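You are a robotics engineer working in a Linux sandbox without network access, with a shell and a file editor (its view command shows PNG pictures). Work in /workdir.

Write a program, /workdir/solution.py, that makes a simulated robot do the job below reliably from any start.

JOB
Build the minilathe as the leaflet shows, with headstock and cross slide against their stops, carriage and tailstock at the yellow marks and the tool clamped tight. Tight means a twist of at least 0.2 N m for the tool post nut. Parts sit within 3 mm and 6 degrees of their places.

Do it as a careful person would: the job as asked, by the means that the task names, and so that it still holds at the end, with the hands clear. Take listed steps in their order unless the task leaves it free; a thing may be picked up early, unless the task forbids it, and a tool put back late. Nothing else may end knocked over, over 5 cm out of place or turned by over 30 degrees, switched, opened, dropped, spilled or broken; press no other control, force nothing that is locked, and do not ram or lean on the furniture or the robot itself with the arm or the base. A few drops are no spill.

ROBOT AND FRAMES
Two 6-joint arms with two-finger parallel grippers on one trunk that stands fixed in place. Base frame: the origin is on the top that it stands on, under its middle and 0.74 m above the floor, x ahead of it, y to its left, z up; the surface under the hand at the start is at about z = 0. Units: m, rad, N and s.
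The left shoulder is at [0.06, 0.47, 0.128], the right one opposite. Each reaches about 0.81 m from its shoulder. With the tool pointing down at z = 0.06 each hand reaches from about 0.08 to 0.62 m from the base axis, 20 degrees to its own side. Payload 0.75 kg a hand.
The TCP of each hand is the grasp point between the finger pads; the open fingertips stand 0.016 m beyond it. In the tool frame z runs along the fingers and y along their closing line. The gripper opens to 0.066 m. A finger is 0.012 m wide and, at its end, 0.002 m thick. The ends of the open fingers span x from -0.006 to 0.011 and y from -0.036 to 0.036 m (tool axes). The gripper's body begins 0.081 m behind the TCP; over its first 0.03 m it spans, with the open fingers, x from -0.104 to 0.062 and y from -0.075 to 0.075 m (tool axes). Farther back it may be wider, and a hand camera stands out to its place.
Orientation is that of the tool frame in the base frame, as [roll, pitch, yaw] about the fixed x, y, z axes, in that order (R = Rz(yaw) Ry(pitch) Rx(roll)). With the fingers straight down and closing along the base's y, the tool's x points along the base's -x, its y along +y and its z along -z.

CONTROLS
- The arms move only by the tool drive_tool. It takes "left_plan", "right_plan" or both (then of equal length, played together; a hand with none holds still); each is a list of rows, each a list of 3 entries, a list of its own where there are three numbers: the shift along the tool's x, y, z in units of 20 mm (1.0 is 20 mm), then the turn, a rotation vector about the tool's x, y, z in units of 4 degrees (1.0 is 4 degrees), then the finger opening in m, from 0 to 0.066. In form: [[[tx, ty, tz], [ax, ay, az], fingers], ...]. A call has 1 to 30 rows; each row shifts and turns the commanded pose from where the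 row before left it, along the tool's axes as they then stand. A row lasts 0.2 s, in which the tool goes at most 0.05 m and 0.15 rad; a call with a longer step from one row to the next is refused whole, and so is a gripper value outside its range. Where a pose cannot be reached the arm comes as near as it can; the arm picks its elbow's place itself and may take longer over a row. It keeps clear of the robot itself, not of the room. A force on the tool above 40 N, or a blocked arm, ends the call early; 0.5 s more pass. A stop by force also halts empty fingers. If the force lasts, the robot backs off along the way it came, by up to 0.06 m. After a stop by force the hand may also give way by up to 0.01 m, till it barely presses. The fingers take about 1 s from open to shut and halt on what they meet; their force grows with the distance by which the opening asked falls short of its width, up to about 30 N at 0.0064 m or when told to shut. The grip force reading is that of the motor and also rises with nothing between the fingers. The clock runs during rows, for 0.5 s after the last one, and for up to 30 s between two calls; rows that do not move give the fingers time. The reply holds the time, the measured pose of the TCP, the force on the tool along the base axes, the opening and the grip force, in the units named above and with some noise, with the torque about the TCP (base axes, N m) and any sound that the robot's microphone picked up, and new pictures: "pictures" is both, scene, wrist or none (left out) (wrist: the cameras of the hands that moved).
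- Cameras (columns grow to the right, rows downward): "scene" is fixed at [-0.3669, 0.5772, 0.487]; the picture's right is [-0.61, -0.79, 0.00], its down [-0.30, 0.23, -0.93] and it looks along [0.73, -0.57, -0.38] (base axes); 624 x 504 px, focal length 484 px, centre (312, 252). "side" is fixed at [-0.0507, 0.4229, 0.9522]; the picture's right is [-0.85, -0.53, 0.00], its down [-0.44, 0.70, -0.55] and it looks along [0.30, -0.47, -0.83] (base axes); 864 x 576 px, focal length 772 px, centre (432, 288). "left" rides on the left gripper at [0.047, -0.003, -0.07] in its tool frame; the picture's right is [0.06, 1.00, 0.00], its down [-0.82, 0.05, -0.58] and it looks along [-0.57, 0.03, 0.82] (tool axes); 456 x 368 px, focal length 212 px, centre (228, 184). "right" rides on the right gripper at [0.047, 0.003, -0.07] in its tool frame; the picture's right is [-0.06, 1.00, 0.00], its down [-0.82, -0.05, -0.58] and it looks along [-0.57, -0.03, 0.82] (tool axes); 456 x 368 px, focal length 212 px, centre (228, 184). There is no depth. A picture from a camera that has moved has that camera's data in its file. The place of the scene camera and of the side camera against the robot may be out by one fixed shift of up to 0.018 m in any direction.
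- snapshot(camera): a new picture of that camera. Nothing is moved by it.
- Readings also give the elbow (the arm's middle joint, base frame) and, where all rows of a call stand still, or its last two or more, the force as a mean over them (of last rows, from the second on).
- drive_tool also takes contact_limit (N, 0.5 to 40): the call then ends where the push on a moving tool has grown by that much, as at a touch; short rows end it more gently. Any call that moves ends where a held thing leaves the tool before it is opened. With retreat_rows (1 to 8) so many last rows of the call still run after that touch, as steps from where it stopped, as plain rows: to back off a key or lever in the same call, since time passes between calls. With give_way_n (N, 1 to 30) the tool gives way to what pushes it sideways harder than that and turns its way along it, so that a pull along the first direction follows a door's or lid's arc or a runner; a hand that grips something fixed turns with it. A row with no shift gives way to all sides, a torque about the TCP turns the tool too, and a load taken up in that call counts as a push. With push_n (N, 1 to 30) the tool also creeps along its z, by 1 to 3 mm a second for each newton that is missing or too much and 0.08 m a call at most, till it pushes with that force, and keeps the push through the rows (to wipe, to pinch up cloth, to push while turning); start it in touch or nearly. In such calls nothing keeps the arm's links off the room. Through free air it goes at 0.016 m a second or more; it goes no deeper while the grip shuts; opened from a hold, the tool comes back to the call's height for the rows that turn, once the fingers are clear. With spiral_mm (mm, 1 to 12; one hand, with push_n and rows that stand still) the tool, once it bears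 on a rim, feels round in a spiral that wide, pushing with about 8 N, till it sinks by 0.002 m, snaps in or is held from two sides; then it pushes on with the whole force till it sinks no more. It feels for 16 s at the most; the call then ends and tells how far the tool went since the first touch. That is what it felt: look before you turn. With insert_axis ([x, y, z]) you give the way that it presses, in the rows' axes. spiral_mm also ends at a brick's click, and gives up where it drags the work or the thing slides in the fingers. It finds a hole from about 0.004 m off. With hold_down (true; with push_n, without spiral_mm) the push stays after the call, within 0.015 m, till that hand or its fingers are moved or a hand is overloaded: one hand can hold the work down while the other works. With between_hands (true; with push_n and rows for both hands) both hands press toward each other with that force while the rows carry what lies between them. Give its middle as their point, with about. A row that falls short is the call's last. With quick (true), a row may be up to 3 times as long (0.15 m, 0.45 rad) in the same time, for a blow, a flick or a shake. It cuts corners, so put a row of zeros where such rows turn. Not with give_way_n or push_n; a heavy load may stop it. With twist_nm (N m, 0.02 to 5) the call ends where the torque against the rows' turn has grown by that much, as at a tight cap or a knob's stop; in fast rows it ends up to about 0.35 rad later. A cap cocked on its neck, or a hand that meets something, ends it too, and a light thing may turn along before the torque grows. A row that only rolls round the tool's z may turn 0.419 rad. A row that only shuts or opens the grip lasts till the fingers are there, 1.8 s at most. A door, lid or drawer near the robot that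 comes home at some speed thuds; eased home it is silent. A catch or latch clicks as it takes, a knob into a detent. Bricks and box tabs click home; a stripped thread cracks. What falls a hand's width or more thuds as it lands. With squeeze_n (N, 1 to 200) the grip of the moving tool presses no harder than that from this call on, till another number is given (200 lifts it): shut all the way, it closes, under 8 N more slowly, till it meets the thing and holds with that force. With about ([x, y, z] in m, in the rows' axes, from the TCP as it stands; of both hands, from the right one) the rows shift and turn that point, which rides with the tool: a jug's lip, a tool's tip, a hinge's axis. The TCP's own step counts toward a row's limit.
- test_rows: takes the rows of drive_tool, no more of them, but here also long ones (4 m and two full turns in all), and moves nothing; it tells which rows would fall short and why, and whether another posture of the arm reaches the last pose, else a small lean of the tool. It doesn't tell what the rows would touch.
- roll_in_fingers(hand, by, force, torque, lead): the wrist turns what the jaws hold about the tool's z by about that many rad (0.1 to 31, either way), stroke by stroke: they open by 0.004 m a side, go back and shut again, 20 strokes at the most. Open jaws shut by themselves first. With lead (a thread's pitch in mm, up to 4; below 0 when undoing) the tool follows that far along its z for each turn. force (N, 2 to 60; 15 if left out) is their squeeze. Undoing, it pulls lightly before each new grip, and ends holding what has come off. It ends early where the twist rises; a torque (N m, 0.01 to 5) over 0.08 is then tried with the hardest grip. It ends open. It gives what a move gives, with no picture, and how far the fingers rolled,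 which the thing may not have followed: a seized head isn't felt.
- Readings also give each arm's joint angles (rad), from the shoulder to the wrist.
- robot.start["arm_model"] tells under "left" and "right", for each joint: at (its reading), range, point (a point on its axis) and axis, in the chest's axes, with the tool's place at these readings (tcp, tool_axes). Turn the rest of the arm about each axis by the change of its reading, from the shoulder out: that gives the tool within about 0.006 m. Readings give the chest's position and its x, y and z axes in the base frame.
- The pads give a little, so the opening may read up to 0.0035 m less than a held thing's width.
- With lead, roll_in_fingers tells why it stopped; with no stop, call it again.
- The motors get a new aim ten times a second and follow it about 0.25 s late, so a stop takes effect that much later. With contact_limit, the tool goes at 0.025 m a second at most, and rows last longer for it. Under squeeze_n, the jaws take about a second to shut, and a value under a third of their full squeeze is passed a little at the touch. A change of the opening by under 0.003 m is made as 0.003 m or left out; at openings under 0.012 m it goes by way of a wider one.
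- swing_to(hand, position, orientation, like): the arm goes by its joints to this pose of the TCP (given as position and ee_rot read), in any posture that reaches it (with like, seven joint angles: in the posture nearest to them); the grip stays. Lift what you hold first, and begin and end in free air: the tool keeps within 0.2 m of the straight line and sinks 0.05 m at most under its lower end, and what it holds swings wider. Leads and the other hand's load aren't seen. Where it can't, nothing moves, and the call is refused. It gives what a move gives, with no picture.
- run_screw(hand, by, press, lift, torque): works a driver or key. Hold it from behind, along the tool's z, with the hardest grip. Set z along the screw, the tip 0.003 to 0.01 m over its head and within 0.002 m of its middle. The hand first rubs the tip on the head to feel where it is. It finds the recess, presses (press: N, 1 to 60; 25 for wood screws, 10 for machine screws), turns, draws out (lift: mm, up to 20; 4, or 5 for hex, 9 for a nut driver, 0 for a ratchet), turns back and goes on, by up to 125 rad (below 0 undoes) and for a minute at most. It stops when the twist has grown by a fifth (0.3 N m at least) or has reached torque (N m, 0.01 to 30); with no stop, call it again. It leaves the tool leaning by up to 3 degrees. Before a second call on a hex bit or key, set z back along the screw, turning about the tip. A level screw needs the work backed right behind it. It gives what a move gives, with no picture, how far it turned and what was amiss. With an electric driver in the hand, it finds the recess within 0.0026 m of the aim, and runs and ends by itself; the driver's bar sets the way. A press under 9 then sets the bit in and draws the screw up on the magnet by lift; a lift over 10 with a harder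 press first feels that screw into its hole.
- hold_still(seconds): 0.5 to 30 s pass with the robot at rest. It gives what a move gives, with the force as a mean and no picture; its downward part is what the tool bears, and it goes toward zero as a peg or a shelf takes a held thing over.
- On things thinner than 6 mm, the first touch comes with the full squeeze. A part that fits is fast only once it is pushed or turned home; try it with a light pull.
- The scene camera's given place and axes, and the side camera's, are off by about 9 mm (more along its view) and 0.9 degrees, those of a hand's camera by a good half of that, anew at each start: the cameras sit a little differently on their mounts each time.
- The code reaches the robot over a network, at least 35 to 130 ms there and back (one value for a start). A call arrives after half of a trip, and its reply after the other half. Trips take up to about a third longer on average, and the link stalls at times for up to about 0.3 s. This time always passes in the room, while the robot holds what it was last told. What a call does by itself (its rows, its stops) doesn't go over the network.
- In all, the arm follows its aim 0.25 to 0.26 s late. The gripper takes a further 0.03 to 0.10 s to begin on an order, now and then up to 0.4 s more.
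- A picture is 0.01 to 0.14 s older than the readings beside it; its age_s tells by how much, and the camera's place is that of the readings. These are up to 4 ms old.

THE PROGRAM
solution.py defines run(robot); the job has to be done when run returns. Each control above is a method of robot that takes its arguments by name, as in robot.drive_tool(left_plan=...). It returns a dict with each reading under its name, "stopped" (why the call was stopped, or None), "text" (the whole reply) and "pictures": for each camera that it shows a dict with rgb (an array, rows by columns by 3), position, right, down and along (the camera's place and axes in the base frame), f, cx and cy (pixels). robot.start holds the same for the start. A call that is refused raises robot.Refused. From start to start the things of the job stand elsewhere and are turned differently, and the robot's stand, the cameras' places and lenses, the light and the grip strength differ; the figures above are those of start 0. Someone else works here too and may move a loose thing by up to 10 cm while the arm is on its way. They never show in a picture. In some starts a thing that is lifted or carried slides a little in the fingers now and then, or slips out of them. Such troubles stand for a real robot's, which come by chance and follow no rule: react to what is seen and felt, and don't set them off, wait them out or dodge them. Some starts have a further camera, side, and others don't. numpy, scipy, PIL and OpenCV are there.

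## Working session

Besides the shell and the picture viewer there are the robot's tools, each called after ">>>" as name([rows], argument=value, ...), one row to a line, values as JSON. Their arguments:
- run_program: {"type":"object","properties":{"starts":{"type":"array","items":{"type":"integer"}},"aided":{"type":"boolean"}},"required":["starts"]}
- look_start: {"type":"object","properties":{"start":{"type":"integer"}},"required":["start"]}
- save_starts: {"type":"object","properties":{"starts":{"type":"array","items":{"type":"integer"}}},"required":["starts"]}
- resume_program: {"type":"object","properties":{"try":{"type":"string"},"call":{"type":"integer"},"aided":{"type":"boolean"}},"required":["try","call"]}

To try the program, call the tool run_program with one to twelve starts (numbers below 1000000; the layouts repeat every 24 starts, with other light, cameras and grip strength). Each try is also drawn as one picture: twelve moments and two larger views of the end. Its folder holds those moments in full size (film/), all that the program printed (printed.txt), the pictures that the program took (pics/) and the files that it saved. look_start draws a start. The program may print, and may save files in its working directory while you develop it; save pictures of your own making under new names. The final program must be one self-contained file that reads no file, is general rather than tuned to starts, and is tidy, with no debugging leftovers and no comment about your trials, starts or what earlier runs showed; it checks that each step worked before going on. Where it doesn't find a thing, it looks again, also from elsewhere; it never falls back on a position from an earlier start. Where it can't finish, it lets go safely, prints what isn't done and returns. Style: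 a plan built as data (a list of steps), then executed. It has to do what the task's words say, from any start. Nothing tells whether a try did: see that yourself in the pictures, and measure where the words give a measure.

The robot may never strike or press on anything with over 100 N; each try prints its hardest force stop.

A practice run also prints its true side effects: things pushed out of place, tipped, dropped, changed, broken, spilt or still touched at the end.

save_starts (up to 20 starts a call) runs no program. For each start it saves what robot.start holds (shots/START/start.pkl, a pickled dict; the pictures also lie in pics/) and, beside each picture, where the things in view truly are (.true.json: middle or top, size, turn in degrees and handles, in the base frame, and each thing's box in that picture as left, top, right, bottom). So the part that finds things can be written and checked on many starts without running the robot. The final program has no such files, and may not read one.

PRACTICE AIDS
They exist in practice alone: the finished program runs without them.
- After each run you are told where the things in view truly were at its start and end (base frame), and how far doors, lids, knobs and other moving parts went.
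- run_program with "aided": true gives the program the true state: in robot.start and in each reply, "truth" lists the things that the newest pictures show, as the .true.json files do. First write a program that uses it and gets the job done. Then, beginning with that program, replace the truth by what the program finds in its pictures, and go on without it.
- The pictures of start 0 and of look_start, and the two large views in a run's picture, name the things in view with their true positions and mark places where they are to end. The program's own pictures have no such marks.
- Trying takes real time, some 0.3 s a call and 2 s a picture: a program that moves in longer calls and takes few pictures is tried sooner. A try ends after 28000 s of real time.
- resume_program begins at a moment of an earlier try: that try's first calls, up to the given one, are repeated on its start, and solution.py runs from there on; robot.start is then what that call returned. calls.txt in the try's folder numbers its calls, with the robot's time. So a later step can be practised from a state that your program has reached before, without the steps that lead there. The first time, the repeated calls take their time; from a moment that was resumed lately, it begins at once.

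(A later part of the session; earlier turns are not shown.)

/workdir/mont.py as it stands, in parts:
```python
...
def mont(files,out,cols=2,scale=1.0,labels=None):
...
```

```bash
cd /workdir && cat dm.py ba.py exp8.py cal0.py build.py tr.py mont.py
```

```text
# parametric dev models
from src.a_geo import *
import json,os
P0=dict(
 bed=dict(L=156,W=45,z0=1,zp=8,x0=-126,x1=134,w=22,zt=46,slot=6,lip=4,sw=12,sd=11.5,st=3,ws=22,zs=52,gx=-139,gy=35,ex=144,ey=13,pr=2.5,ph=9,m1=18,m2=100,ml=21,my0=-39,my1=-28,mz0=32,mz1=43,lx0=-105,lx1=-35,ly0=-40,ly1=-29),
 headstock=dict(l=22,t=3,w=23,h=56,zs=36,r0=4,r1=5,e0=-41,e1=41,px=0,py=12,pr=2.5,ph=6.5,g0=26,g1=30),
 tailstock=dict(l=19,t=3,w=23,h=56,zs=36,r1=3,e1=37,rh=4,g0=26,g1=30),
 carriage=dict(w=22,y0=-38.5,y1=38.5,h=17,st=3,zs=22,slot=6,lip=4,sw=12,sd=11.5),
 slide=dict(w=18,y0=-50,y1=50,h=10,sy=-15,sr=3,sz=40,stub=-65,stz=5,r=3,r0=-31,r1=1,rw=1,rh=2),
 motor=dict(l=22,t=3,w=22,h=40,g0=-41,g1=-31,gr=14,gz=18,lx=15,ly=11,s0=18,s1=22),
 guard=dict(x0=-10.5,x1=10.5,w=28,h=131,t=2,f=42.5,fx0=-7,fx1=7,fh=4,hy=35,hr=3,hx=0),
 gear=dict(r=20.6,t=10,hr=7,hl=5,b=4),
 wheel=dict(r=17.2,t=10,hr=7,hl=6,b=3),
 chuck=dict(r=23,t=12,r2=23,t2=22,b=5),
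 centre=dict(r=4,l=30,R=7.5,l2=42,l3=54),
 post=dict(x0=-18,x1=18,w=15,h=12,c0=-15.5,c1=-6,cz=5,m=6,mz=9,hr=3.5),
 tool=dict(w=4,y0=-27,y1=19,y2=27,tw=1),
 ring=dict(r=15.5,h=8,b=3.5), nut=dict(r=11,h=9,b=3),
 stop=dict(t=7,w=23,h=42),
)
def pin(x,y,z,r,h): return [rod('metal','z',(z,z+h),r,(x,y)),rod('metal','z',(z+h,z+h+2.5),(r,0.8),(x,y),edges=False)]
def foot(axis,l0,l1):
    return [taper('metal',axis,(l0,l1),(5,(-5,0)),(5,(-5,0)),edges=False),taper('metal',axis,(l0,l1),(11,(-11,-5)),(11,(-11,-5)),edges=False)]
def build(n,p):
    from types import SimpleNamespace as S
    p=S(**p)
    if n=='bed':
        r=(p.x0,p.x1);s=[box('black',p.L,p.W,(p.z0,p.zp)),box('black',r,p.w,(p.zp,p.zt-p.sd)),box('metal',(p.x0-p.st,p.x0),p.ws,(p.zp,p.zs)),box('label',(p.lx0,p.lx1),(p.ly0,p.ly1),(p.zp,p.zp+.1))]
        for g in(-1,1):
            s+=[box('black',r,(g*p.sw,g*p.w),(p.zt-p.sd,p.zt-p.lip)),box('black',r,(g*p.slot,g*p.w),(p.zt-p.lip,p.zt))]+pin(p.gx,g*p.gy,p.zp,p.pr,p.ph)+pin(p.ex,g*p.ey,p.zp,p.pr,p.ph)
        for m in(p.m1,p.m2): s+=[box('yellow',(m-p.ml,m+p.ml),(p.my0,p.my1),(p.zp,p.zp+.1)),box('yellow',(m-p.ml,m+p.ml),(-p.w-.1,-p.w),(p.mz0,p.mz1))]
    if n in('headstock','tailstock'):
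        s=[box('black',p.l,p.w,(0,p.h)),box('metal',(p.l,p.l+p.t),p.w,(0,p.h)),box('metal',(-p.l-p.t,-p.l),p.w,(0,p.h)),box('hole',p.l-.1,p.w+.05,(p.g0,p.g1)),rod('metal','x',(p.l+p.t,p.e1),p.r1,(0,p.zs))]+foot('x',-p.l,p.l)
        if n=='headstock': s+=[rod('metal','x',(p.e0,-p.l-p.t),p.r0,(0,p.zs))]+pin(p.px,p.py,p.h,p.pr,p.ph)+pin(p.px,-p.py,p.h,p.pr,p.ph)
        else: s+=[rod('hole','x',(-p.l-p.t-.05,-p.l),p.rh,(0,p.zs))]
    if n=='carriage':
        r=(p.y0,p.y1);s=[box('black',p.w,r,(0,p.h-p.sd)),box('metal',p.w,(p.y1,p.y1+p.st),(0,p.zs))]+foot('x',-20,20)
        for g in(-1,1): s+=[box('black',(g*p.sw,g*p.w),r,(p.h-p.sd,p.h-p.lip)),box('black',(g*p.slot,g*p.w),r,(p.h-p.lip,p.h))]
    if n=='slide':
        s=[box('metal',p.w,(p.y0,p.y1),(0,p.h)),rod('metal','z',(p.h,p.sz),p.sr,(0,p.sy)),rod('metal','y',(p.stub,p.y0),p.r,(0,p.stz))]+[box('metal',p.w,(y-p.rw,y+p.rw),(p.h,p.h+p.rh)) for y in(p.r0,p.r1)]+foot('y',-20,48)
    if n=='motor':
        s=[box('black',p.l,p.w,(0,p.h)),box('metal',(p.l,p.l+p.t),p.w,(0,p.h)),box('metal',(-p.l-p.t,-p.l),p.w,(0,p.h)),box('hole',p.l-.1,p.w+.05,(p.s0,p.s1)),rod('brass','x',(p.g0,p.g1),p.gr,(0,p.gz)),box('label',p.lx,p.ly,(p.h,p.h+.1))]
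    if n=='guard':
        s=[box('red',(p.x0,p.x0+p.t),p.w,(0,p.h)),box('red',(p.x0,p.x1),p.w,(p.h-p.t,p.h))]
        for g in(-1,1): s+=[box('red',(p.x0,p.x1),(g*(p.w-p.t),g*p.w),(0,p.h)),box('red',(p.fx0,p.fx1),(g*p.w,g*p.f),(0,p.fh)),rod('hole','z',(p.fh,p.fh+.05),p.hr,(p.hx,g*p.hy))]
    if n in('gear','wheel'): s=[rod('metal','z',(p.hl,p.hl+p.t),p.r),rod('metal','z',(0,p.hl),p.hr),rod('hole','z',(-.05,0),p.b)]
    if n=='chuck': s=[rod('metal','z',(0,p.t),p.r),rod('metal','z',(p.t,p.t2),p.r2),rod('hole','z',(-.05,0),p.b),rod('metal','z',(p.t2,30),12,edges=False)]
    if n=='centre': s=[rod('metal','z',(0,p.l),p.r),rod('metal','z',(p.l,p.l2),p.R),rod('metal','z',(p.l2,p.l3),(p.R,.5))]
    if n=='post': s=[box('blue',(p.x0,p.c0),p.w,(0,p.mz)),box('blue',(p.c0,p.c1),p.w,(0,p.cz)),box('blue',(p.c1,p.m),p.w,(0,p.mz)),box('blue',(p.m,p.x1),p.w,(0,p.h)),rod('hole','z',(p.mz,p.mz+.05),p.hr)]
    if n=='tool': s=[box('black',p.w,(p.y0,p.y1),(0,2*p.w)),taper('brass','y',(p.y1,p.y2),(p.w,(0,2*p.w)),(p.tw,(4,2*p.w)))]
    if n in('ring','nut'): s=[rod('metal' if n=='ring' else 'black','z',(0,p.h),p.r),rod('hole','z',(p.h,p.h+.05),p.b)]
    if n=='stop': s=[box('red',p.t,p.w,(0,p.h))]
    return Shape(*s)
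NAME={'lathe bed':'bed','headstock':'headstock','tailstock':'tailstock','spindle gear':'gear','motor unit':'motor','gear guard':'guard','lathe chuck':'chuck','carriage':'carriage','cross slide':'slide','tool post':'post','turning tool':'tool','clamp ring':'ring','tail centre':'centre','end stop':'stop','handwheel':'wheel'}
P0.update(tray1=dict(a=115,b=100,h=12),tray2=dict(a=115,b=80,h=12),tray3=dict(a=115,b=25,h=12))
_b=build
def build(n,p): return Shape(box('wood',p['a'],p['b'],(0,p['h']))) if n.startswith('tray') else _b(n,p)
# dev bundle adjustment with shape parameters
from dm import *
from src.c_vis import *
import pickle,copy,time
from mont import mont
np.set_printoptions(precision=2,suppress=True,linewidth=170)
def draw(p,things,c=None,half=None,S=3,sup=True):
    im=cv2.resize((255*(p.rgb[...,::-1]/255)**0.65).astype(np.uint8),None,fx=S,fy=S,interpolation=cv2.INTER_CUBIC)
    vis=[t for t in things if p.may_show(t)]
    for t in vis:
        e=Edges(p,t,vis,3,spacing=2)
        if not len(e): continue
        d,w=e.match(e.now()[1],0.7)
        for u,ww in zip(e.pixels,w/e.trust): cv2.circle(im,tuple(np.rint((u+0.5)*S-0.5).astype(int).tolist()),1,(0,255,0) if ww>0.35 else (255,0,255),-1)
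    if c is not None:
        u,v=((p.project(np.array(c,float))[0]+0.5)*S).astype(int);h=half*S;im=cv2.copyMakeBorder(im,h*3,h*3,h*3,h*3,0)[max(v+2*h,0):v+4*h,max(u+2*h,0):u+4*h]
    return im[::-1,::-1].copy()
def rough(p,things,span=26,rolls=range(-6,7,2)):
    vis=[t for t in things if p.may_show(t)];E=[Edges(p,t,vis,1) for t in vis];E=[e for e in E if len(e)]
    if not E: return
    px=np.concatenate([e.pixels for e in E]);ac=np.concatenate([e.across for e in E]);st=np.concatenate([e.step for e in E]);k=st.any(1);px,ac,st=px[k],ac[k],st[k]
    if len(px)<20: return
    sel=np.linspace(0,len(px)-1,250).astype(int);px,ac,st=px[sel],ac[sel],st[sel]
    g=cv2.GaussianBlur(p.rgb,(0,0),1.8);gx=cv2.Sobel(g,-1,1,0)/8*p.usable[...,None];gy=cv2.Sobel(g,-1,0,1)/8*p.usable[...,None]
    rays=p.rays(px)@p.T[:3,:3];best=(-1e9,None)
    a=np.arange(-span,span+1,2)/p.f
    for r in rolls:
        W=np.array([(i,j,r*DEG) for i in a for j in a]);L=rays[None]-np.cross(W[:,None],rays[None]);U=(L[...,:2]/L[...,2:]*p.f+p.centre).astype(np.float32)
        G=(cv2.remap(gx,U,None,cv2.INTER_NEAREST)*st).sum(2)*ac[:,0]+(cv2.remap(gy,U,None,cv2.INTER_NEAREST)*st).sum(2)*ac[:,1]
        s=np.tanh(G/8).mean(1)-0.5*(W**2).sum(1);i=s.argmax()
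        if s[i]>best[0]: best=s[i],W[i]
    p.T=p.T@pose(R=rot(best[1]));return best
def bundle(pics,things,P,widths,free=(),cam=(4,4*DEG),maxd=450,psig=2.0,verbose=True):
    keys=[(n,k) for n in P if n in free for k in P[n]];col={};m=0
    for o in pics+things: col[id(o)]=m;m+=6
    m0=m;m+=len(keys)
    for width in widths:
        EE=[]
        for p in pics:
            vis=[t for t in things if p.may_show(t)]
            EE+=[e for e in(Edges(p,t,vis,np.ceil(width*2.5+1)) for t in vis if norm(apply(t.T,t.shape.centre)-p.T[:3,3])<maxd+t.shape.radius) if len(e)>3]
        dS={}
        for j,(n,k) in enumerate(keys):
            t=[t for t in things if t.name==n]
            if not t: continue
            s=t[0].shape;q=dict(P[n]);q[k]+=0.01;c2=build(n,q).corners
            if c2.shape!=s.corners.shape: continue
            dc=(c2-s.corners)/0.01;dS.setdefault(n,[]).append((m0+j,dc[s.mark_ends[:,0]]*(1-s.mark_share)+dc[s.mark_ends[:,1]]*s.mark_share))
        xs=np.zeros(m)
        for it in range(3):
            H=np.zeros((m,m));b=np.zeros(m);sw=0;sr=0
            for e in EE:
                pts,off,a=e.now();J=[a,np.cross(pts-e.thing.T[:3,3],a),-a,-np.cross(pts-e.picture.T[:3,3],a)];ix=list(range(col[id(e.thing)],col[id(e.thing)]+6))+list(range(col[id(e.picture)],col[id(e.picture)]+6))
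                al=a@e.thing.T[:3,:3]
                for j,d in dS.get(e.thing.name,[]): v=(d[e.index]*al).sum(1);J.append(v[:,None]);ix.append(j);off=off+v*xs[j]
                J=np.concatenate(J,1);r,w=e.match(off,width);sw+=w.sum();sr+=(w*r*r).sum();w=w/(width*1.5)**2
                H[np.ix_(ix,ix)]+=J.T@(J*w[:,None]);b[ix]+=J.T@(w*r)
            for o in pics+things:
                i=col[id(o)];sg=np.repeat(cam,3) if o in pics else o.sig;Pi=np.diag(1/np.asarray(sg,float)**2);H[i:i+6,i:i+6]+=Pi;b[i:i+6]+=Pi@gap(o.T,o.T0)
            for j,(n,k) in enumerate(keys): sg=0.01 if k in FIX.get(n,()) else psig;H[m0+j,m0+j]+=1/sg**2;b[m0+j]+=(P0[n][k]-P[n][k]-xs[m0+j])/sg**2
            x=np.linalg.solve(H,b);xs+=x
            for o in pics+things: o.T=nudge(o.T,x[col[id(o)]:col[id(o)]+6])
        for j,(n,k) in enumerate(keys): P[n][k]+=xs[m0+j]
        for t in things:
            if t.name in free: t.shape=build(t.name,P[t.name])
        if verbose: print('w',width,'n',sum(map(len,EE)),'weight %.0f rms %.2f'%(sw,np.sqrt(sr/sw)))
    sd=np.sqrt(np.diag(np.linalg.inv(H)))
    return {k:sd[m0+j] for j,k in enumerate(keys)}
FIX={}
def showP(P,sd,names=None):
    for n in names or P: print(n,' '.join(f"{k}={v:.2f}"+('?' if sd.get((n,k),9)>0.3 else '') for k,v in P[n].items()))

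import pickle
from scipy.spatial.transform import Rotation as Ro
DOWN=turn(Y,180)
def station(a,waist,reach,roll,tilt=15,z=415):
    return a.solve(shift(*a.shoulder[:2])@turn(Z,-a.side*waist)@shift(reach,0,z)@turn(Z,roll)@DOWN@turn(Y,tilt)@shift(0,0,200))
def run(robot):
    A={h:Arm(h,robot.start) for h in('left','right')};LOG=[]
    def go(a,q,pic=None):
        rows,path=a.rows([a.aim_for(q)]*2)
        for i in range(0,len(rows),30): r=robot.drive_tool(**{a.name+'_plan':rows[i:i+30]},**(dict(pictures='wrist') if pic and i+30>=len(rows) else {}))
        a.aim=path[-1];a.read(r)
        if r['stopped'] or 'out of reach' in r['text']: print(r['stopped'],r['text'][-300:]);a.aim=a.q
        if pic: LOG.append(dict(r,hand=a.name))
    for a in A.values():
        U=a.frames(a.aim)[0];robot.swing_to(hand=a.name,position=(U[:3,3]/1000).tolist(),orientation=Ro.from_matrix(U[:3,:3]).as_euler('xyz').tolist())
        go(a,station(a,0,300,0,0,480))
    for h,waists in(('right',(2,24,46,68)),('left',(26,47,68))):
        a=A[h]
        for k,w in enumerate(waists):
            for reach,roll in((310,165),(310,0),(460,80),(460,-90)) if k%2==0 else((460,-165),(460,0),(310,-80),(310,90)): go(a,station(a,w,reach,roll),True)
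        go(a,station(a,0,300,0,0,480))
    pickle.dump((robot.start,LOG),open('log.pkl','wb'))
CAL0={'right':[0.01074, 0.00654, -0.00085, -0.02958, -0.03296, -0.02699, 0.71293, -1.20949, -3.22078, 0.0095, 0.00294, -0.00053, -5.45609, 0.56589, 0.09279, -0.00068, -0.00525, 0.00093, 0.00159, 5e-05],'left':[-0.01823, 0.00193, -0.00185, 0.05261, -0.00298, -0.01999, 3.4901, 2.25411, 1.13619, -0.00179, 0.00414, -0.00168, 0.68921, -2.26426, -0.13941, 0.00193, -0.00556, 0.00195, 0.00196, -0.00017],}
POSE0={'bed':pose([332.03, -104.28, -0.57],rot([-0.0006, 0.0007, -1.5709])),
'headstock':pose([367.47, -346.51, 22.96],rot([0.0012, 0.0005, 1.116])),
'gear':pose([270.82, 247.72, 32.69],rot([-1.1506, 1.2544, 1.1928])),
'motor':pose([431.94, 100.76, 11.89],rot([-0.0003, 0.0006, -1.5296])),
'guard':pose([384.27, 250.15, 11.77],rot([0.0004, -0.0017, -1.6255])),
'chuck':pose([310.59, 205.7, 34.92],rot([1.2535, 1.1794, -1.2517])),
'carriage':pose([222.24, -360.63, 22.96],rot([0.0011, 0.002, -2.7079])),
'slide':pose([157.16, 171.73, 15.0],rot([0.156, -0.1734, -1.6575])),
'post':pose([162.33, -69.96, -0.22],rot([0.0, 0.0, 0.6934])),
'tool':pose([472.93, -154.53, 18.69],rot([0.0002, -0.0007, -1.5833])),
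'ring':pose([480.33, -65.43, 11.72],rot([0.0006, 0.0001, -2.5482])),
'tailstock':pose([419.58, -483.98, 23.67],rot([0.0019, 0.0017, -1.5463])),
'centre':pose([350.2, -502.71, 27.44],rot([-1.2373, 1.1931, 1.2169])),
'stop':pose([321.24, -571.85, -0.31],rot([0.0005, 0.0005, -2.0431])),
'wheel':pose([240.57, 196.81, 28.9],rot([-2.207, 0.0686, 2.1907])),
'wheel2':pose([258.65, -437.52, 28.94],rot([1.1804, 1.1999, -1.1878])),
'tray1':pose([318.0, 192.58, 0.0],rot([-0.0002, 0.0, -0.0574])),
'tray2':pose([338.52, -431.33, 0.0],rot([-0.0001, 0.0, 0.0244])),
'tray3':pose([472.42, -182.66, -0.0],rot([-0.0001, 0.0, -0.0111])),
'nut':pose([189.31, -193.53, -0.08],rot([-0.0003, -0.0002, 0.0])),
}
import sys,re
# python3 build.py extra.py ... : concatenates src + extras into solution.py
import glob
files=sorted(glob.glob('src/[a-z]_*.py'))+sys.argv[1:]
out=''
for f in files:
    out+=''.join(l for l in open(f) if not l.rstrip().endswith('# dev'))
open('solution.py','w').write(out)
import json,glob,collections,pickle,sys
T=collections.defaultdict(list)
for s in range(26):
    seen={}
    for f in glob.glob(f'shots/{s}/pics/*.true.json'):
        for t in json.load(open(f))['things']:
            seen[(t['name'],tuple(t['centre']))]=t
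    for k,t in seen.items(): T[t['name']].append((s,t))
for n,l in T.items():
    print(n, set(tuple(t['size']) for s,t in l))
    print('  '+' | '.join(f"{s}: {t['centre'][0]*1000:.0f},{t['centre'][1]*1000:.0f},{t['centre'][2]*1000:.0f} y{t['yaw']:.0f}"+(f" t{t['tilt']}" if t['tilt'] else '') for s,t in l))
import sys,cv2,numpy as np
def mont(files,out,cols=2,scale=1.0,labels=None):
    ims=[]
    for i,f in enumerate(files):
        im=cv2.imread(f) if isinstance(f,str) else f
        if im is None: continue
        if scale!=1: im=cv2.resize(im,None,fx=scale,fy=scale,interpolation=cv2.INTER_CUBIC if scale>1 else cv2.INTER_AREA)
        im=im.copy()
        lab=labels[i] if labels else (f[-28:] if isinstance(f,str) else str(i))
        cv2.putText(im,lab,(3,14),cv2.FONT_HERSHEY_SIMPLEX,0.45,(0,255,255),1)
        ims.append(im)
    h=max(i.shape[0] for i in ims); w=max(i.shape[1] for i in ims)
    rows=(len(ims)+cols-1)//cols
    M=np.zeros((rows*h,cols*w,3),np.uint8)
    for k,im in enumerate(ims):
        M[k//cols*h:k//cols*h+im.shape[0],k%cols*w:k%cols*w+im.shape[1]]=im
    cv2.imwrite(out,M)
if __name__=='__main__':
    mont(sys.argv[4:],sys.argv[1],int(sys.argv[2]),float(sys.argv[3]))
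```

View /workdir/start0/pics/000_side.png

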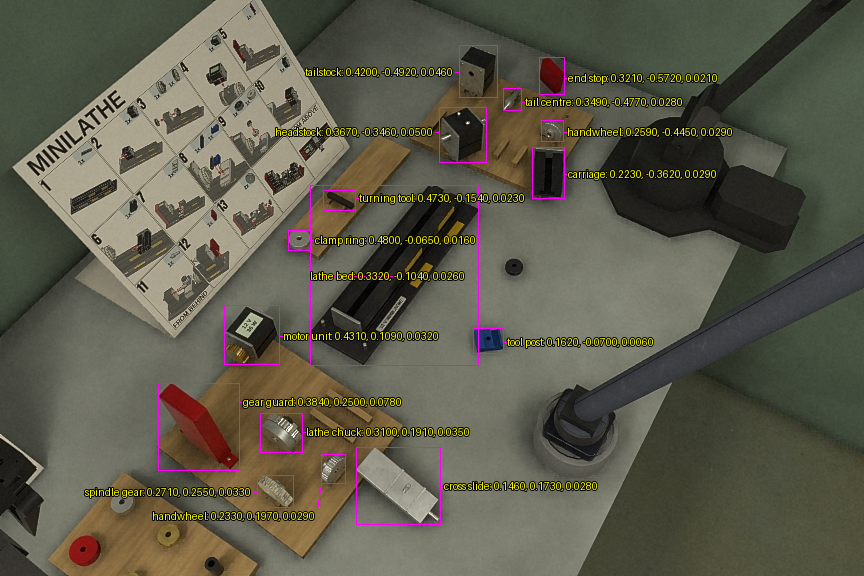

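```bash
cd /workdir && python3 -c "
import pickle,cv2,numpy as np
from mont import mont
st,L=pickle.load(open('runs/014_start1/log.pkl','rb'))
ims=[np.ascontiguousarray(r['pictures'][r['hand']]['rgb'][::-1,::-1,::-1]) for r in L]
mont(ims[:16],'v/s1a.png',4,1.0)
print(st.keys(), st['pictures'].keys())
"; cat exlib.py | head -120
```

```text
dict_keys(['stopped', 'text', 'time', 'left_position', 'left_ee_rot', 'left_force', 'left_moment', 'left_gripper_width', 'left_grasp_force', 'left_joint angles', 'left_elbow', 'right_position', 'right_ee_rot', 'right_force', 'right_moment', 'right_gripper_width', 'right_grasp_force', 'right_joint angles', 'right_elbow', 'chest position', 'chest axes', 'pictures', 'arm_model']) dict_keys(['scene', 'right', 'left', 'side'])

import pickle,time
np.set_printoptions(precision=2,suppress=True,linewidth=170)
GIVE[:]=DEG/np.array([1800,4500,4300,440,700,200])
DOWN=turn(Y,180)
class Rig:
    def __init__(s,robot):
        s.r=robot;st=dict(robot.start);st.setdefault('arm_model',{h:{'point':[0,[.06,y,0]]} for h,y in(('left',.47),('right',-.47))});s.A={h:Arm(h,st) for h in('left','right')};s.log=[];s.last=robot.start
        for h,a in s.A.items(): a.calibration=np.array(CAL0[h]);a.fingers=min(a.width,66)
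    def drive(s,a,aims,tag='',**kw):
        rows,poses=a.rows(aims)
        for i in range(0,len(rows),30):
            r=s.r.drive_tool(**{a.name+'_plan':rows[i:i+30]},**kw)
            if r['stopped'] or 'out of reach' in r['text']: break
        a.aim=poses[-1];s.took(r,tag,a,aims=aims)
        if r['stopped'] or 'out of reach' in r['text']: print(tag,'STOP',r['stopped'],[l for l in r['text'].split('\n') if 'reach' in l]);a.aim=a.frames(a.q)[0];a.trim=a.trim*0-a.droop(a.q)+a.trim
        return r
    def took(s,r,tag,a,**kw):
        for b in s.A.values(): b.read(r)
        s.last=r;s.log.append(dict(r,tag=tag,hand=a.name,q={h:b.q for h,b in s.A.items()},**kw))
        snd=[l for l in r['text'].split('\n') if not l.startswith(('left','right','time','chest','truth','stop','pict'))]
        if any(snd): print(tag,snd)
    def q(s,a,T):
        q=a.solve(T)
        if q is None: raise RuntimeError('no ik '+str(T))
        return q
    def go(s,a,*Ts,tag='go',**kw):
        qs=[s.q(a,T) for T in Ts];aims=[a.aim_for(q,q-p) for p,q in zip([a.q]+qs,qs)]
        return s.step(a,qs[-1],aims,tag,**kw)
    def step(s,a,q,aims,tag,learn=0.8,**kw):
        q0=a.q;r=s.drive(a,aims+[aims[-1]]*2+[a.aim_for(q)],tag,**kw)
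        if not r['stopped'] and 'out of reach' not in r['text']: a.trim=a.trim+learn*(a.q-q)
        s.log[-1]['goal']=q;s.log[-1]['trim']=a.trim;return r
    def line(s,a,T,step=12,tag='line',**kw):
        T0=a.tool();g=gap(T0,T);n=int(max(np.ceil(norm(g[:3])/step),np.ceil(norm(g[3:])/0.1),1))
        return s.go(a,*[nudge(T0,g*(k+1)/n) for k in range(n)],tag=tag,**kw)
    def settle(s,a,T,tol=0.4,n=5):
        E=[]
        for k in range(n):
            e=gap(a.tool(),T);E.append(round(float(norm(e[:3])),2))
            if norm(e[:3])<tol: break
            s.go(a,T,tag='settle')
        if E[-1]>3: print('settle',E)
    def grip(s,a,w,**kw):
        a.fingers=w;row=[[0,0,0],[0,0,0],w/1000];r=s.r.drive_tool(**{a.name+'_plan':[row]*2},**kw);s.took(r,'grip',a);print('grip',w,'->',a.width,a.squeeze);return r
    def pic(s,a,tag):
        r=s.r.hold_still(seconds=0.5);p=s.r.snapshot(camera=a.name);r['pictures']=p['pictures'];s.took(r,tag,a)
    def look(s,a,target,direction,dist,high=0):
        best=None;d=unit(np.array(direction,float))
        for roll in range(0,360,10):
            x=unit(np.cross(d,Z+X*.01));C=pose(np.array(target)-d*dist,np.c_[x,np.cross(d,x),d])@turn(Z,roll)@turn(X,high);T=C@inv(a.camera())@a.tool();q=a.solve(T)
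            if q is not None:
                c=abs(q[3])+.3*abs(q[5])+(T[2,2]+1)*2
                if best is None or c<best[0]: best=c,T
        s.go(a,best[1]);return best[1]
    def save(s): pickle.dump(s.log,open('log.pkl','wb'))
def run(robot):
    R=Rig(robot)
    try: main(R,R.A['left'],R.A['right'])
    finally: R.save()
def pick(R,a,T,open_to=66,above=70,**kw):
    R.go(a,high(a,a.tool(),max(200,a.tool()[2,3])),high(a,T,200));R.grip(a,open_to);R.line(a,moved(T,Z*above),30);R.settle(a,moved(T,Z*above),1,2);R.line(a,T);R.settle(a,T,0.7,3);R.grip(a,0,**kw)
    return a.tool()
def best_grasp(a,T):
    c=[(abs(q[5]),k) for k,q in enumerate(a.solve(T@turn(Z,180*k)) for k in(0,1)) if q is not None]
    return T@turn(Z,180*min(c)[1])
def truth(R,*names):
    r=R.r.drive_tool(left_plan=[[[0,0,0],[0,0,0],R.A['left'].fingers/1000]],pictures='scene')
    for t in r.get('truth',[]):
        if any(n in t['name'] for n in names): print('   T',t['name'],np.array(t['centre'])*1000,t.get('yaw'),t.get('tilt'))
def take(R,a,n,g,T=None,**kw):
    T=POSE0[n] if T is None else T
    G=best_grasp(a,T@g) if kw.pop('flip',True) else T@g;U=pick(R,a,G,**kw);e=inv(G)@U;w=rotvec(e)
    held=inv(G@pose((e[0,3],0,e[2,3]),rot(Y*w[1])))@T
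    R.line(a,high(a,U,210),25);return held
def report(a,held,goal,tag):
    e=inv(goal)@a.tool()@held;print(tag,'off',e[:3,3],rotvec(e)/DEG,'F',a.force@goal[:3,:3],'w',round(a.width,1))
def approach(R,a,held,T):
    U=T@inv(held);R.go(a,high(a,U,230));R.line(a,moved(U,Z*20),25);R.line(a,U);R.settle(a,U,0.6,4)
def push(R,a,held,goal,d,dists,tag):
    d=np.array(d,float);prev=None
    for x in dists:
        U=goal@shift(*(d*x))@inv(held);T0=a.tool() if prev is None else prev;g=gap(T0,U);n=int(np.ceil(norm(g[:3])/8));prev=U
        qs=[R.q(a,nudge(T0,g*(k+1)/n)) for k in range(n)];h=qs[-1]-R.q(a,T0)
        r=R.drive(a,[a.aim_for(q,h) for q in qs]+[a.aim_for(qs[-1],h)]*2,tag);report(a,held,goal,f'{tag} {x}')
        if r['stopped']: break
def leave(R,a,w=66):
    R.drive(a,[a.aim_for(a.q)]*2);R.grip(a,w);U=a.tool();R.line(a,U@shift(0,0,-50));R.line(a,high(a,a.tool(),240),30)
def high(a,U,z):
    U=moved(U,Z*(z-U[2,3]));out=unit((U[:3,3]-a.shoulder)*(1,1,0))
    for k in range(30):
        V=nudge(U,np.r_[0,0,0,np.cross(out,Z)*k*3*DEG])
        if a.solve(V,6*DEG) is not None: return V
def wgrasp(T,at,z,y,back=0):
    z=unit(np.array(z,float));y=np.array(y,float);y=unit(y-z*(y@z));return inv(T)@pose(apply(T,at)-z*back,np.c_[np.cross(y,z),y,z])
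```

View /workdir/v/s1a.png

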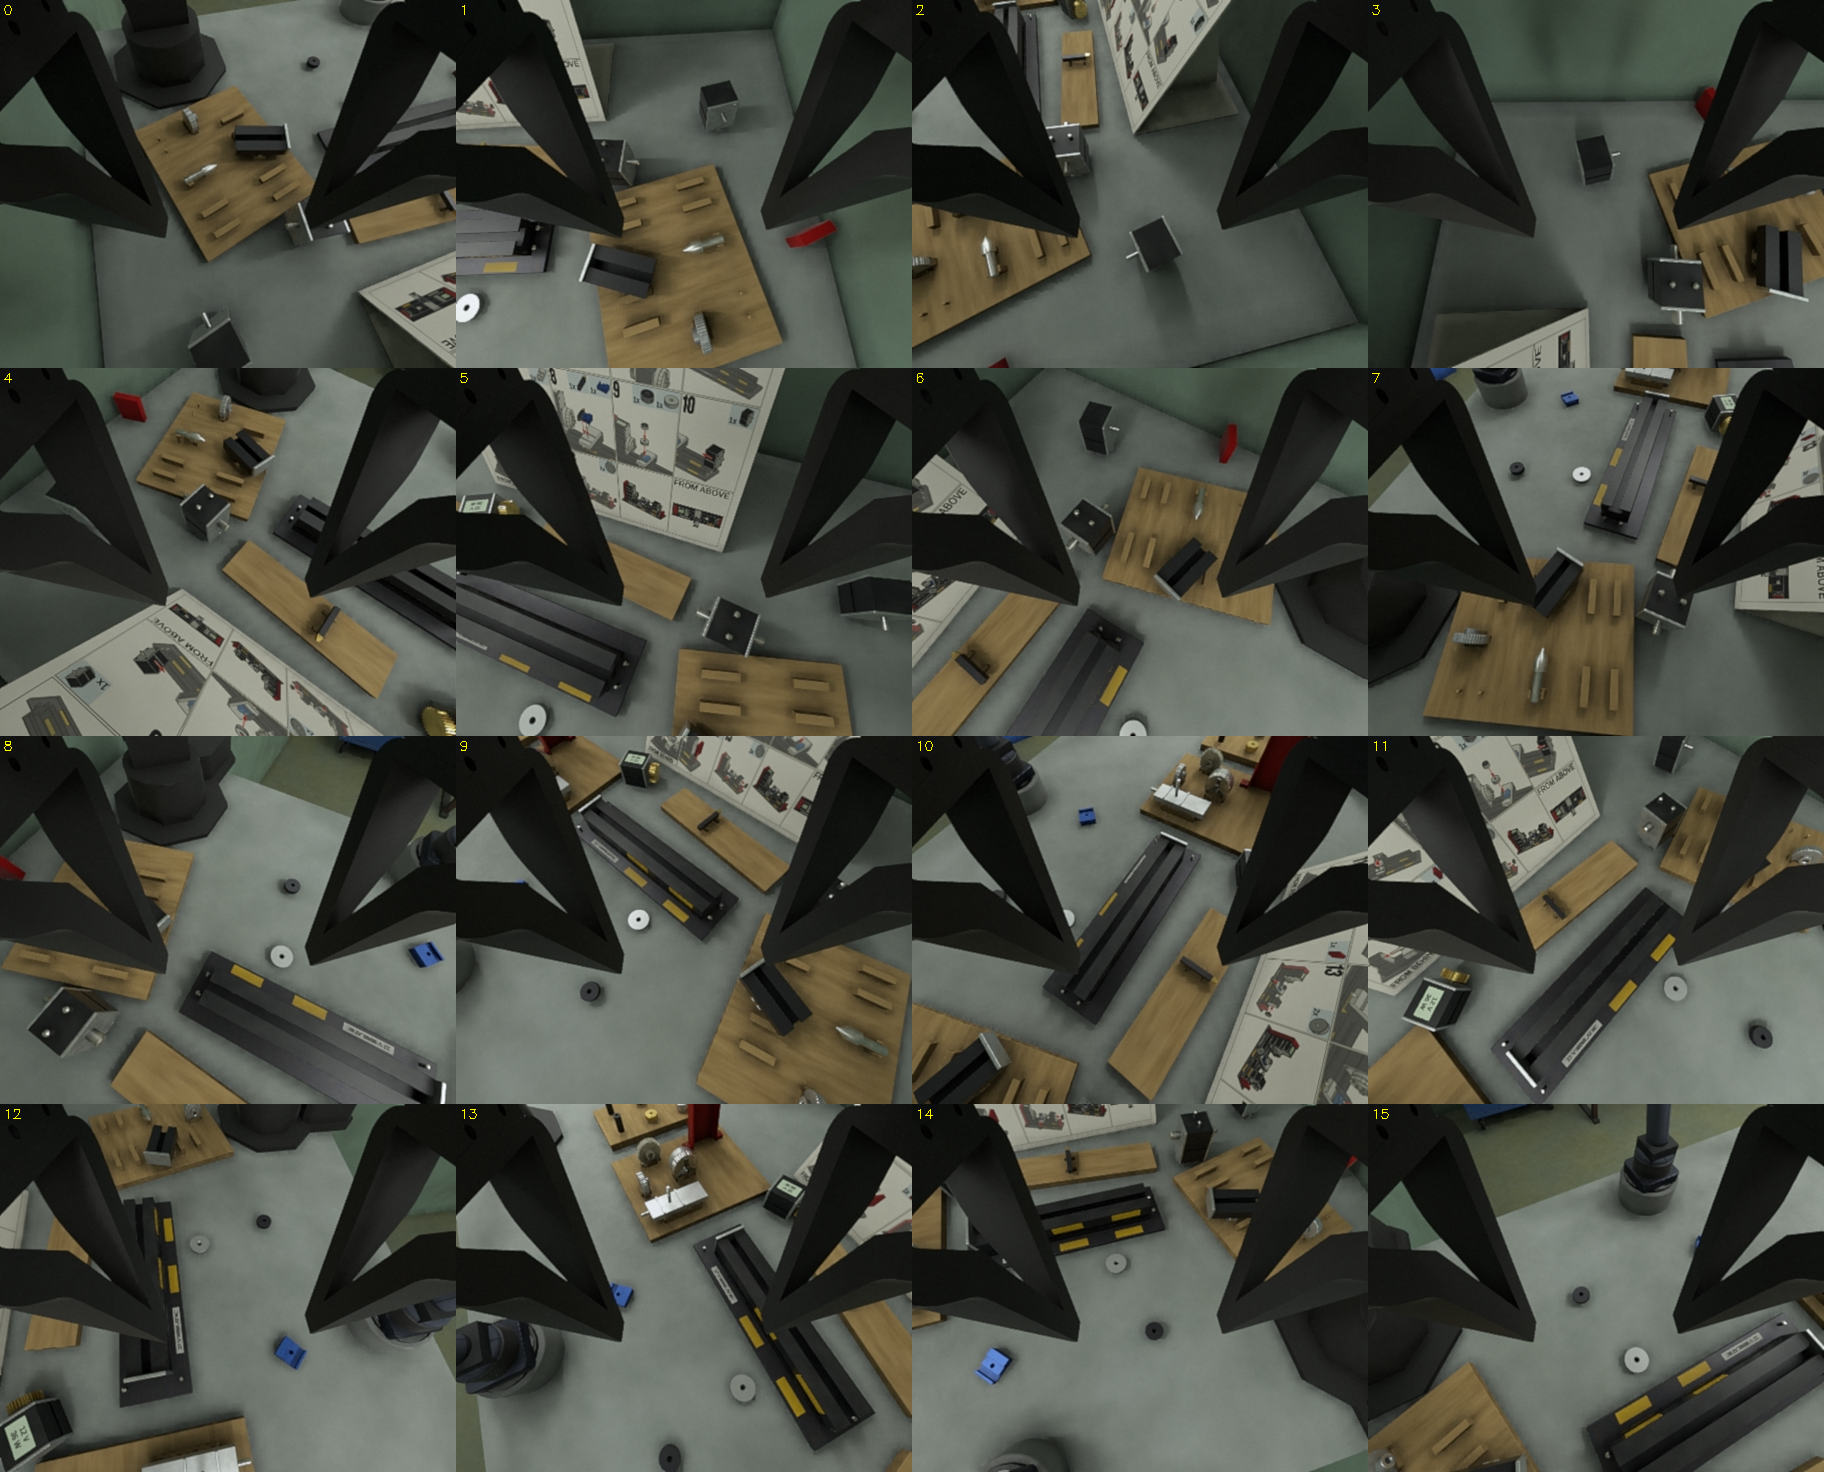

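```bash
cd /workdir && cat crops.py; python3 -c "
import pickle,cv2,numpy as np
from mont import mont
L=pickle.load(open('log0.pkl','rb'))
print([(i,r.get('tag'),list(r['pictures'])) for i,r in enumerate(L)][:96:4])
ims=[np.ascontiguousarray(list(r['pictures'].values())[0]['rgb'][::-1,::-1,::-1]) for r in L]
mont(ims,'v/c0.png',12,0.33)
"; ls v | head -80
```

```text
from devlib import *
import cv2,sys
from mont import mont
def proj(p,X):
    d=np.atleast_2d(X)-p['position'];z=d@p['along'];return np.c_[p['cx']+p['f']*(d@p['right'])/z,p['cy']+p['f']*(d@p['down'])/z]
def crop(r,c,half=85,S=450):
    p=r['pictures'][r['hand']];u,v=proj(p,c)[0].astype(int);im=cv2.copyMakeBorder(p['rgb'][...,::-1],200,200,200,200,0)[v+200-half:v+200+half,u+200-half:u+200+half][::-1,::-1]
    im=cv2.resize(im,(S,S),interpolation=cv2.INTER_CUBIC);return (255*(im/255.)**0.6).astype(np.uint8)
if __name__=='__main__':
    L=pickle.load(open('log0.pkl','rb'));T=json.load(open('shots/0/pics/000_side.true.json'))['things']
    ims=[];lab=[]
    for a in sys.argv[2:]:
        i=int(a);r=L[i];n=r['what'][0]
        c={'bedtail':[.332,-.229,.026],'bedmid':[.332,-.104,.026],'bedhead':[.332,.021,.026]}.get(n) or [t['centre'] for t in T if t['name']==n][0]
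        ims.append(crop(r,np.array(c),int(sys.argv[1])));lab.append(f'{i} {n}')
    mont(ims,'v/a.png',4,labels=lab)
[(0, None, ['right']), (4, None, ['right']), (8, None, ['right']), (12, None, ['right']), (16, None, ['right']), (20, None, ['right']), (24, None, ['right']), (28, None, ['right']), (32, None, ['right']), (36, None, ['right']), (40, None, ['right']), (44, None, ['right']), (48, None, ['right']), (52, None, ['left']), (56, None, ['left']), (60, None, ['left']), (64, None, ['left']), (68, None, ['left']), (72, None, ['left']), (76, None, ['left']), (80, None, ['left']), (84, None, ['left']), (88, None, ['left']), (92, None, ['left'])]
a.png
b.png
m.png
s1a.pngTraceback (most recent call last):
  File "<string>", line 6, in <module>
    ims=[np.ascontiguousarray(list(r['pictures'].values())[0]['rgb'][::-1,::-1,::-1]) for r in L]
                              ~~~~~~~~~~~~~~~~~~~~~~~~~~~~^^^
IndexError: list index out of range
```

View /workdir/v/c0.png

```text
The path /workdir/v/c0.png does not exist. Please provide a valid path.
```

```bash
cd /workdir && python3 -c "
import pickle,cv2,numpy as np
from mont import mont
L=pickle.load(open('log0.pkl','rb'))
print([(i,r.get('what',[''])[0]) for i,r in enumerate(L)])
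"; ls runs; ls runs/*start0/pics | head -30
```

```text
[(0, 'headstock'), (1, 'headstock'), (2, 'headstock'), (3, 'headstock'), (4, 'headstock'), (5, 'headstock'), (6, 'headstock'), (7, 'headstock'), (8, 'tailstock'), (9, 'tailstock'), (10, 'tailstock'), (11, 'tailstock'), (12, 'tailstock'), (13, 'tailstock'), (14, 'tailstock'), (15, 'tail centre'), (16, 'tail centre'), (17, 'tail centre'), (18, 'tail centre'), (19, 'tail centre'), (20, 'tail centre'), (21, 'end stop'), (22, 'carriage'), (23, 'carriage'), (24, 'carriage'), (25, 'carriage'), (26, 'carriage'), (27, 'carriage'), (28, 'carriage'), (29, 'carriage'), (30, 'turning tool'), (31, 'turning tool'), (32, 'turning tool'), (33, 'turning tool'), (34, 'turning tool'), (35, 'tool post'), (36, 'tool post'), (37, 'tool post'), (38, 'bedtail'), (39, 'bedtail'), (40, 'bedtail'), (41, 'bedtail'), (42, 'bedtail'), (43, 'bedtail'), (44, 'bedtail'), (45, 'bedmid'), (46, 'bedmid'), (47, 'bedmid'), (48, 'bedmid'), (49, 'bedmid'), (50, 'bedmid'), (51, ''), (52, 'cross slide'), (53, 'cross slide'), (54, 'cross slide'), (55, 'cross slide'), (56, 'cross slide'), (57, 'cross slide'), (58, 'cross slide'), (59, 'handwheel'), (60, 'handwheel'), (61, 'handwheel'), (62, 'handwheel'), (63, 'handwheel'), (64, 'handwheel'), (65, 'handwheel'), (66, 'spindle gear'), (67, 'spindle gear'), (68, 'spindle gear'), (69, 'spindle gear'), (70, 'spindle gear'), (71, 'lathe chuck'), (72, 'lathe chuck'), (73, 'lathe chuck'), (74, 'lathe chuck'), (75, 'lathe chuck'), (76, 'lathe chuck'), (77, 'gear guard'), (78, 'gear guard'), (79, 'gear guard'), (80, 'gear guard'), (81, 'gear guard'), (82, 'gear guard'), (83, 'gear guard'), (84, 'gear guard'), (85, 'motor unit'), (86, 'motor unit'), (87, 'motor unit'), (88, 'motor unit'), (89, 'bedhead'), (90, 'bedhead'),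 (91, 'bedhead'), (92, 'bedhead'), (93, 'bedhead'), (94, 'bedhead'), (95, '')]
002_start1
004_start0
005_start0
005_start20
006_start0
007_start1
007_start3
007_start9
008_start0
009_start0
010_start0
011_start0
012_start2
013_start2
014_start0
014_start1
014_start10
014_start13
014_start17
014_start2
014_start3
014_start4
014_start5
014_start6
014_start7
014_start8
runs/004_start0/pics:
000_left.json
000_left.png
000_right.json
000_right.png
000_scene.json
000_scene.png
000_side.json
000_side.png
005_right.json
005_right.png
007_right.json
007_right.png
008_right.json
008_right.png
009_right.json
009_right.png
010_right.json
010_right.png
011_right.json
011_right.png
013_right.json
013_right.png
014_right.json
014_right.png
015_right.json
015_right.png
020_left.json
020_left.png
022_left.json
```

```bash
cd /workdir && ls runs/002_start1 runs/002_start1/pics | tr '\n' ' '; cat runs/002_start1/printed.txt | head; python3 mont.py v/a.png 6 0.5 $(ls runs/002_start1/pics/*.png | grep -v 000_ | head -36)
```

```text
runs/002_start1: pics  runs/002_start1/pics: 000_left.json 000_left.png 000_right.json 000_right.png 000_scene.json 000_scene.png 000_side.json 000_side.png cat: runs/002_start1/printed.txt: No such file or directory
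Traceback (most recent call last):
  File "/workdir/mont.py", line 19, in <module>
    mont(sys.argv[4:],sys.argv[1],int(sys.argv[2]),float(sys.argv[3]))
    ~~~~^^^^^^^^^^^^^^^^^^^^^^^^^^^^^^^^^^^^^^^^^^^^^^^^^^^^^^^^^^^^^^
  File "/workdir/mont.py", line 12, in mont
    h=max(i.shape[0] for i in ims); w=max(i.shape[1] for i in ims)
ValueError: max() iterable argument is empty
```

View /workdir/v/a.png

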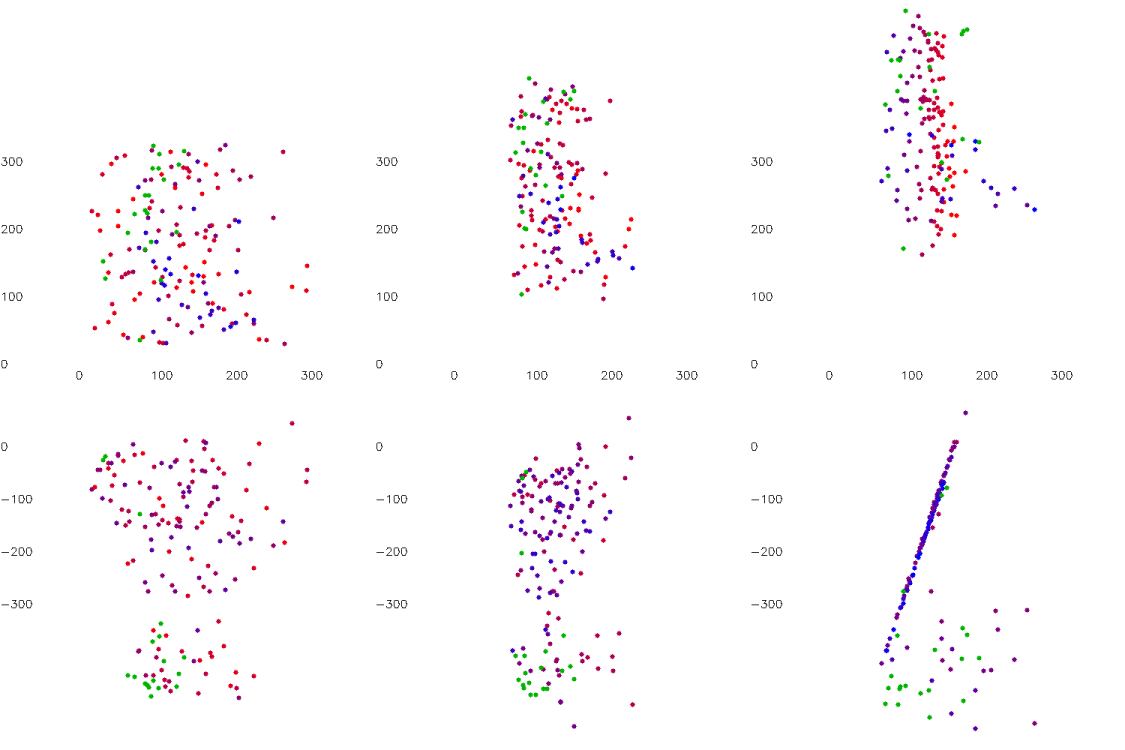

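```bash
cd /workdir && python3 mont.py v/a.png 5 0.6 $(ls runs/004_start0/pics/*.png | grep -v 000_ | head -20)
```

```text
(no output)
```

View /workdir/v/a.png

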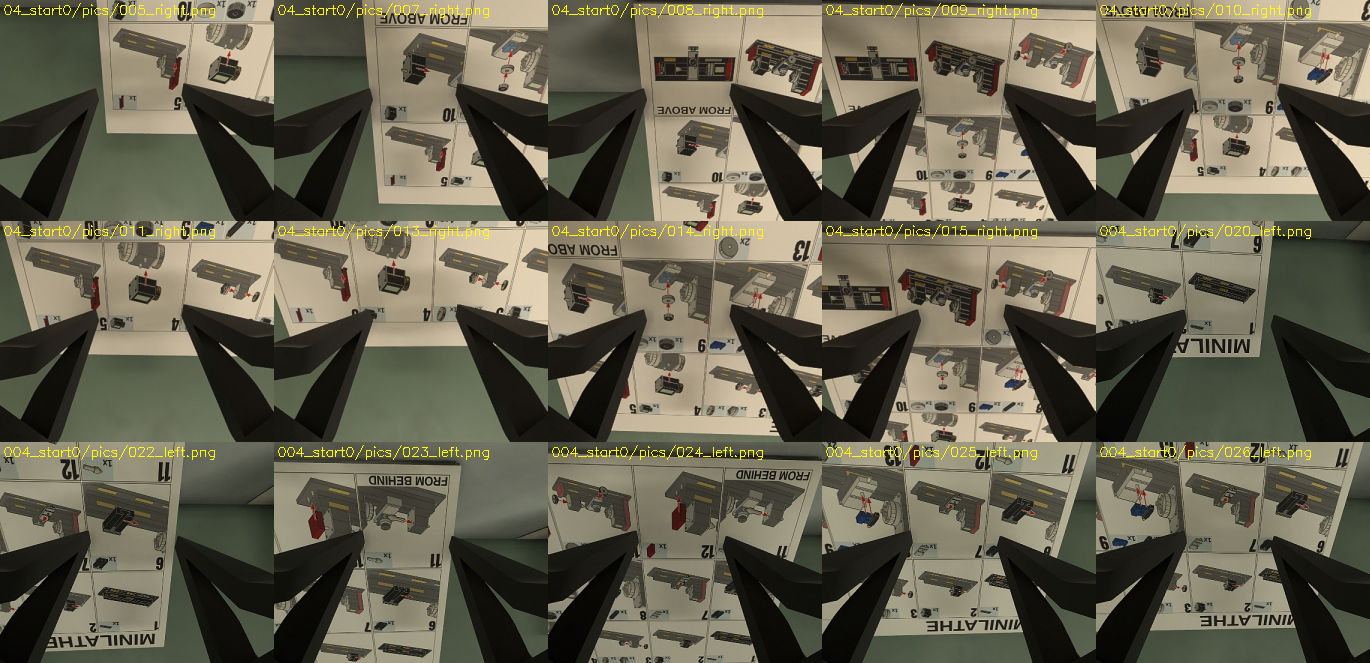

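```bash
cd /workdir && python3 -c "
import cv2,numpy as np
from mont import mont
def c(f,x,y,w,h,S=640):
    im=cv2.imread('runs/004_start0/pics/'+f)[y:y+h,x:x+w][::-1,::-1]
    return (255*(cv2.resize(im,(S,S*h//w),interpolation=cv2.INTER_LANCZOS4)/255.)**.7).astype(np.uint8)
mont([c('008_right.png',170,50,150,120),c('010_right.png',300,40,125,120),c('010_right.png',175,35,125,120),c('014_right.png',145,60,125,120),c('025_left.png',0,40,130,120),c('009_right.png',165,50,150,120)],'v/a.png',3)
"
```

```text
(no output)
```

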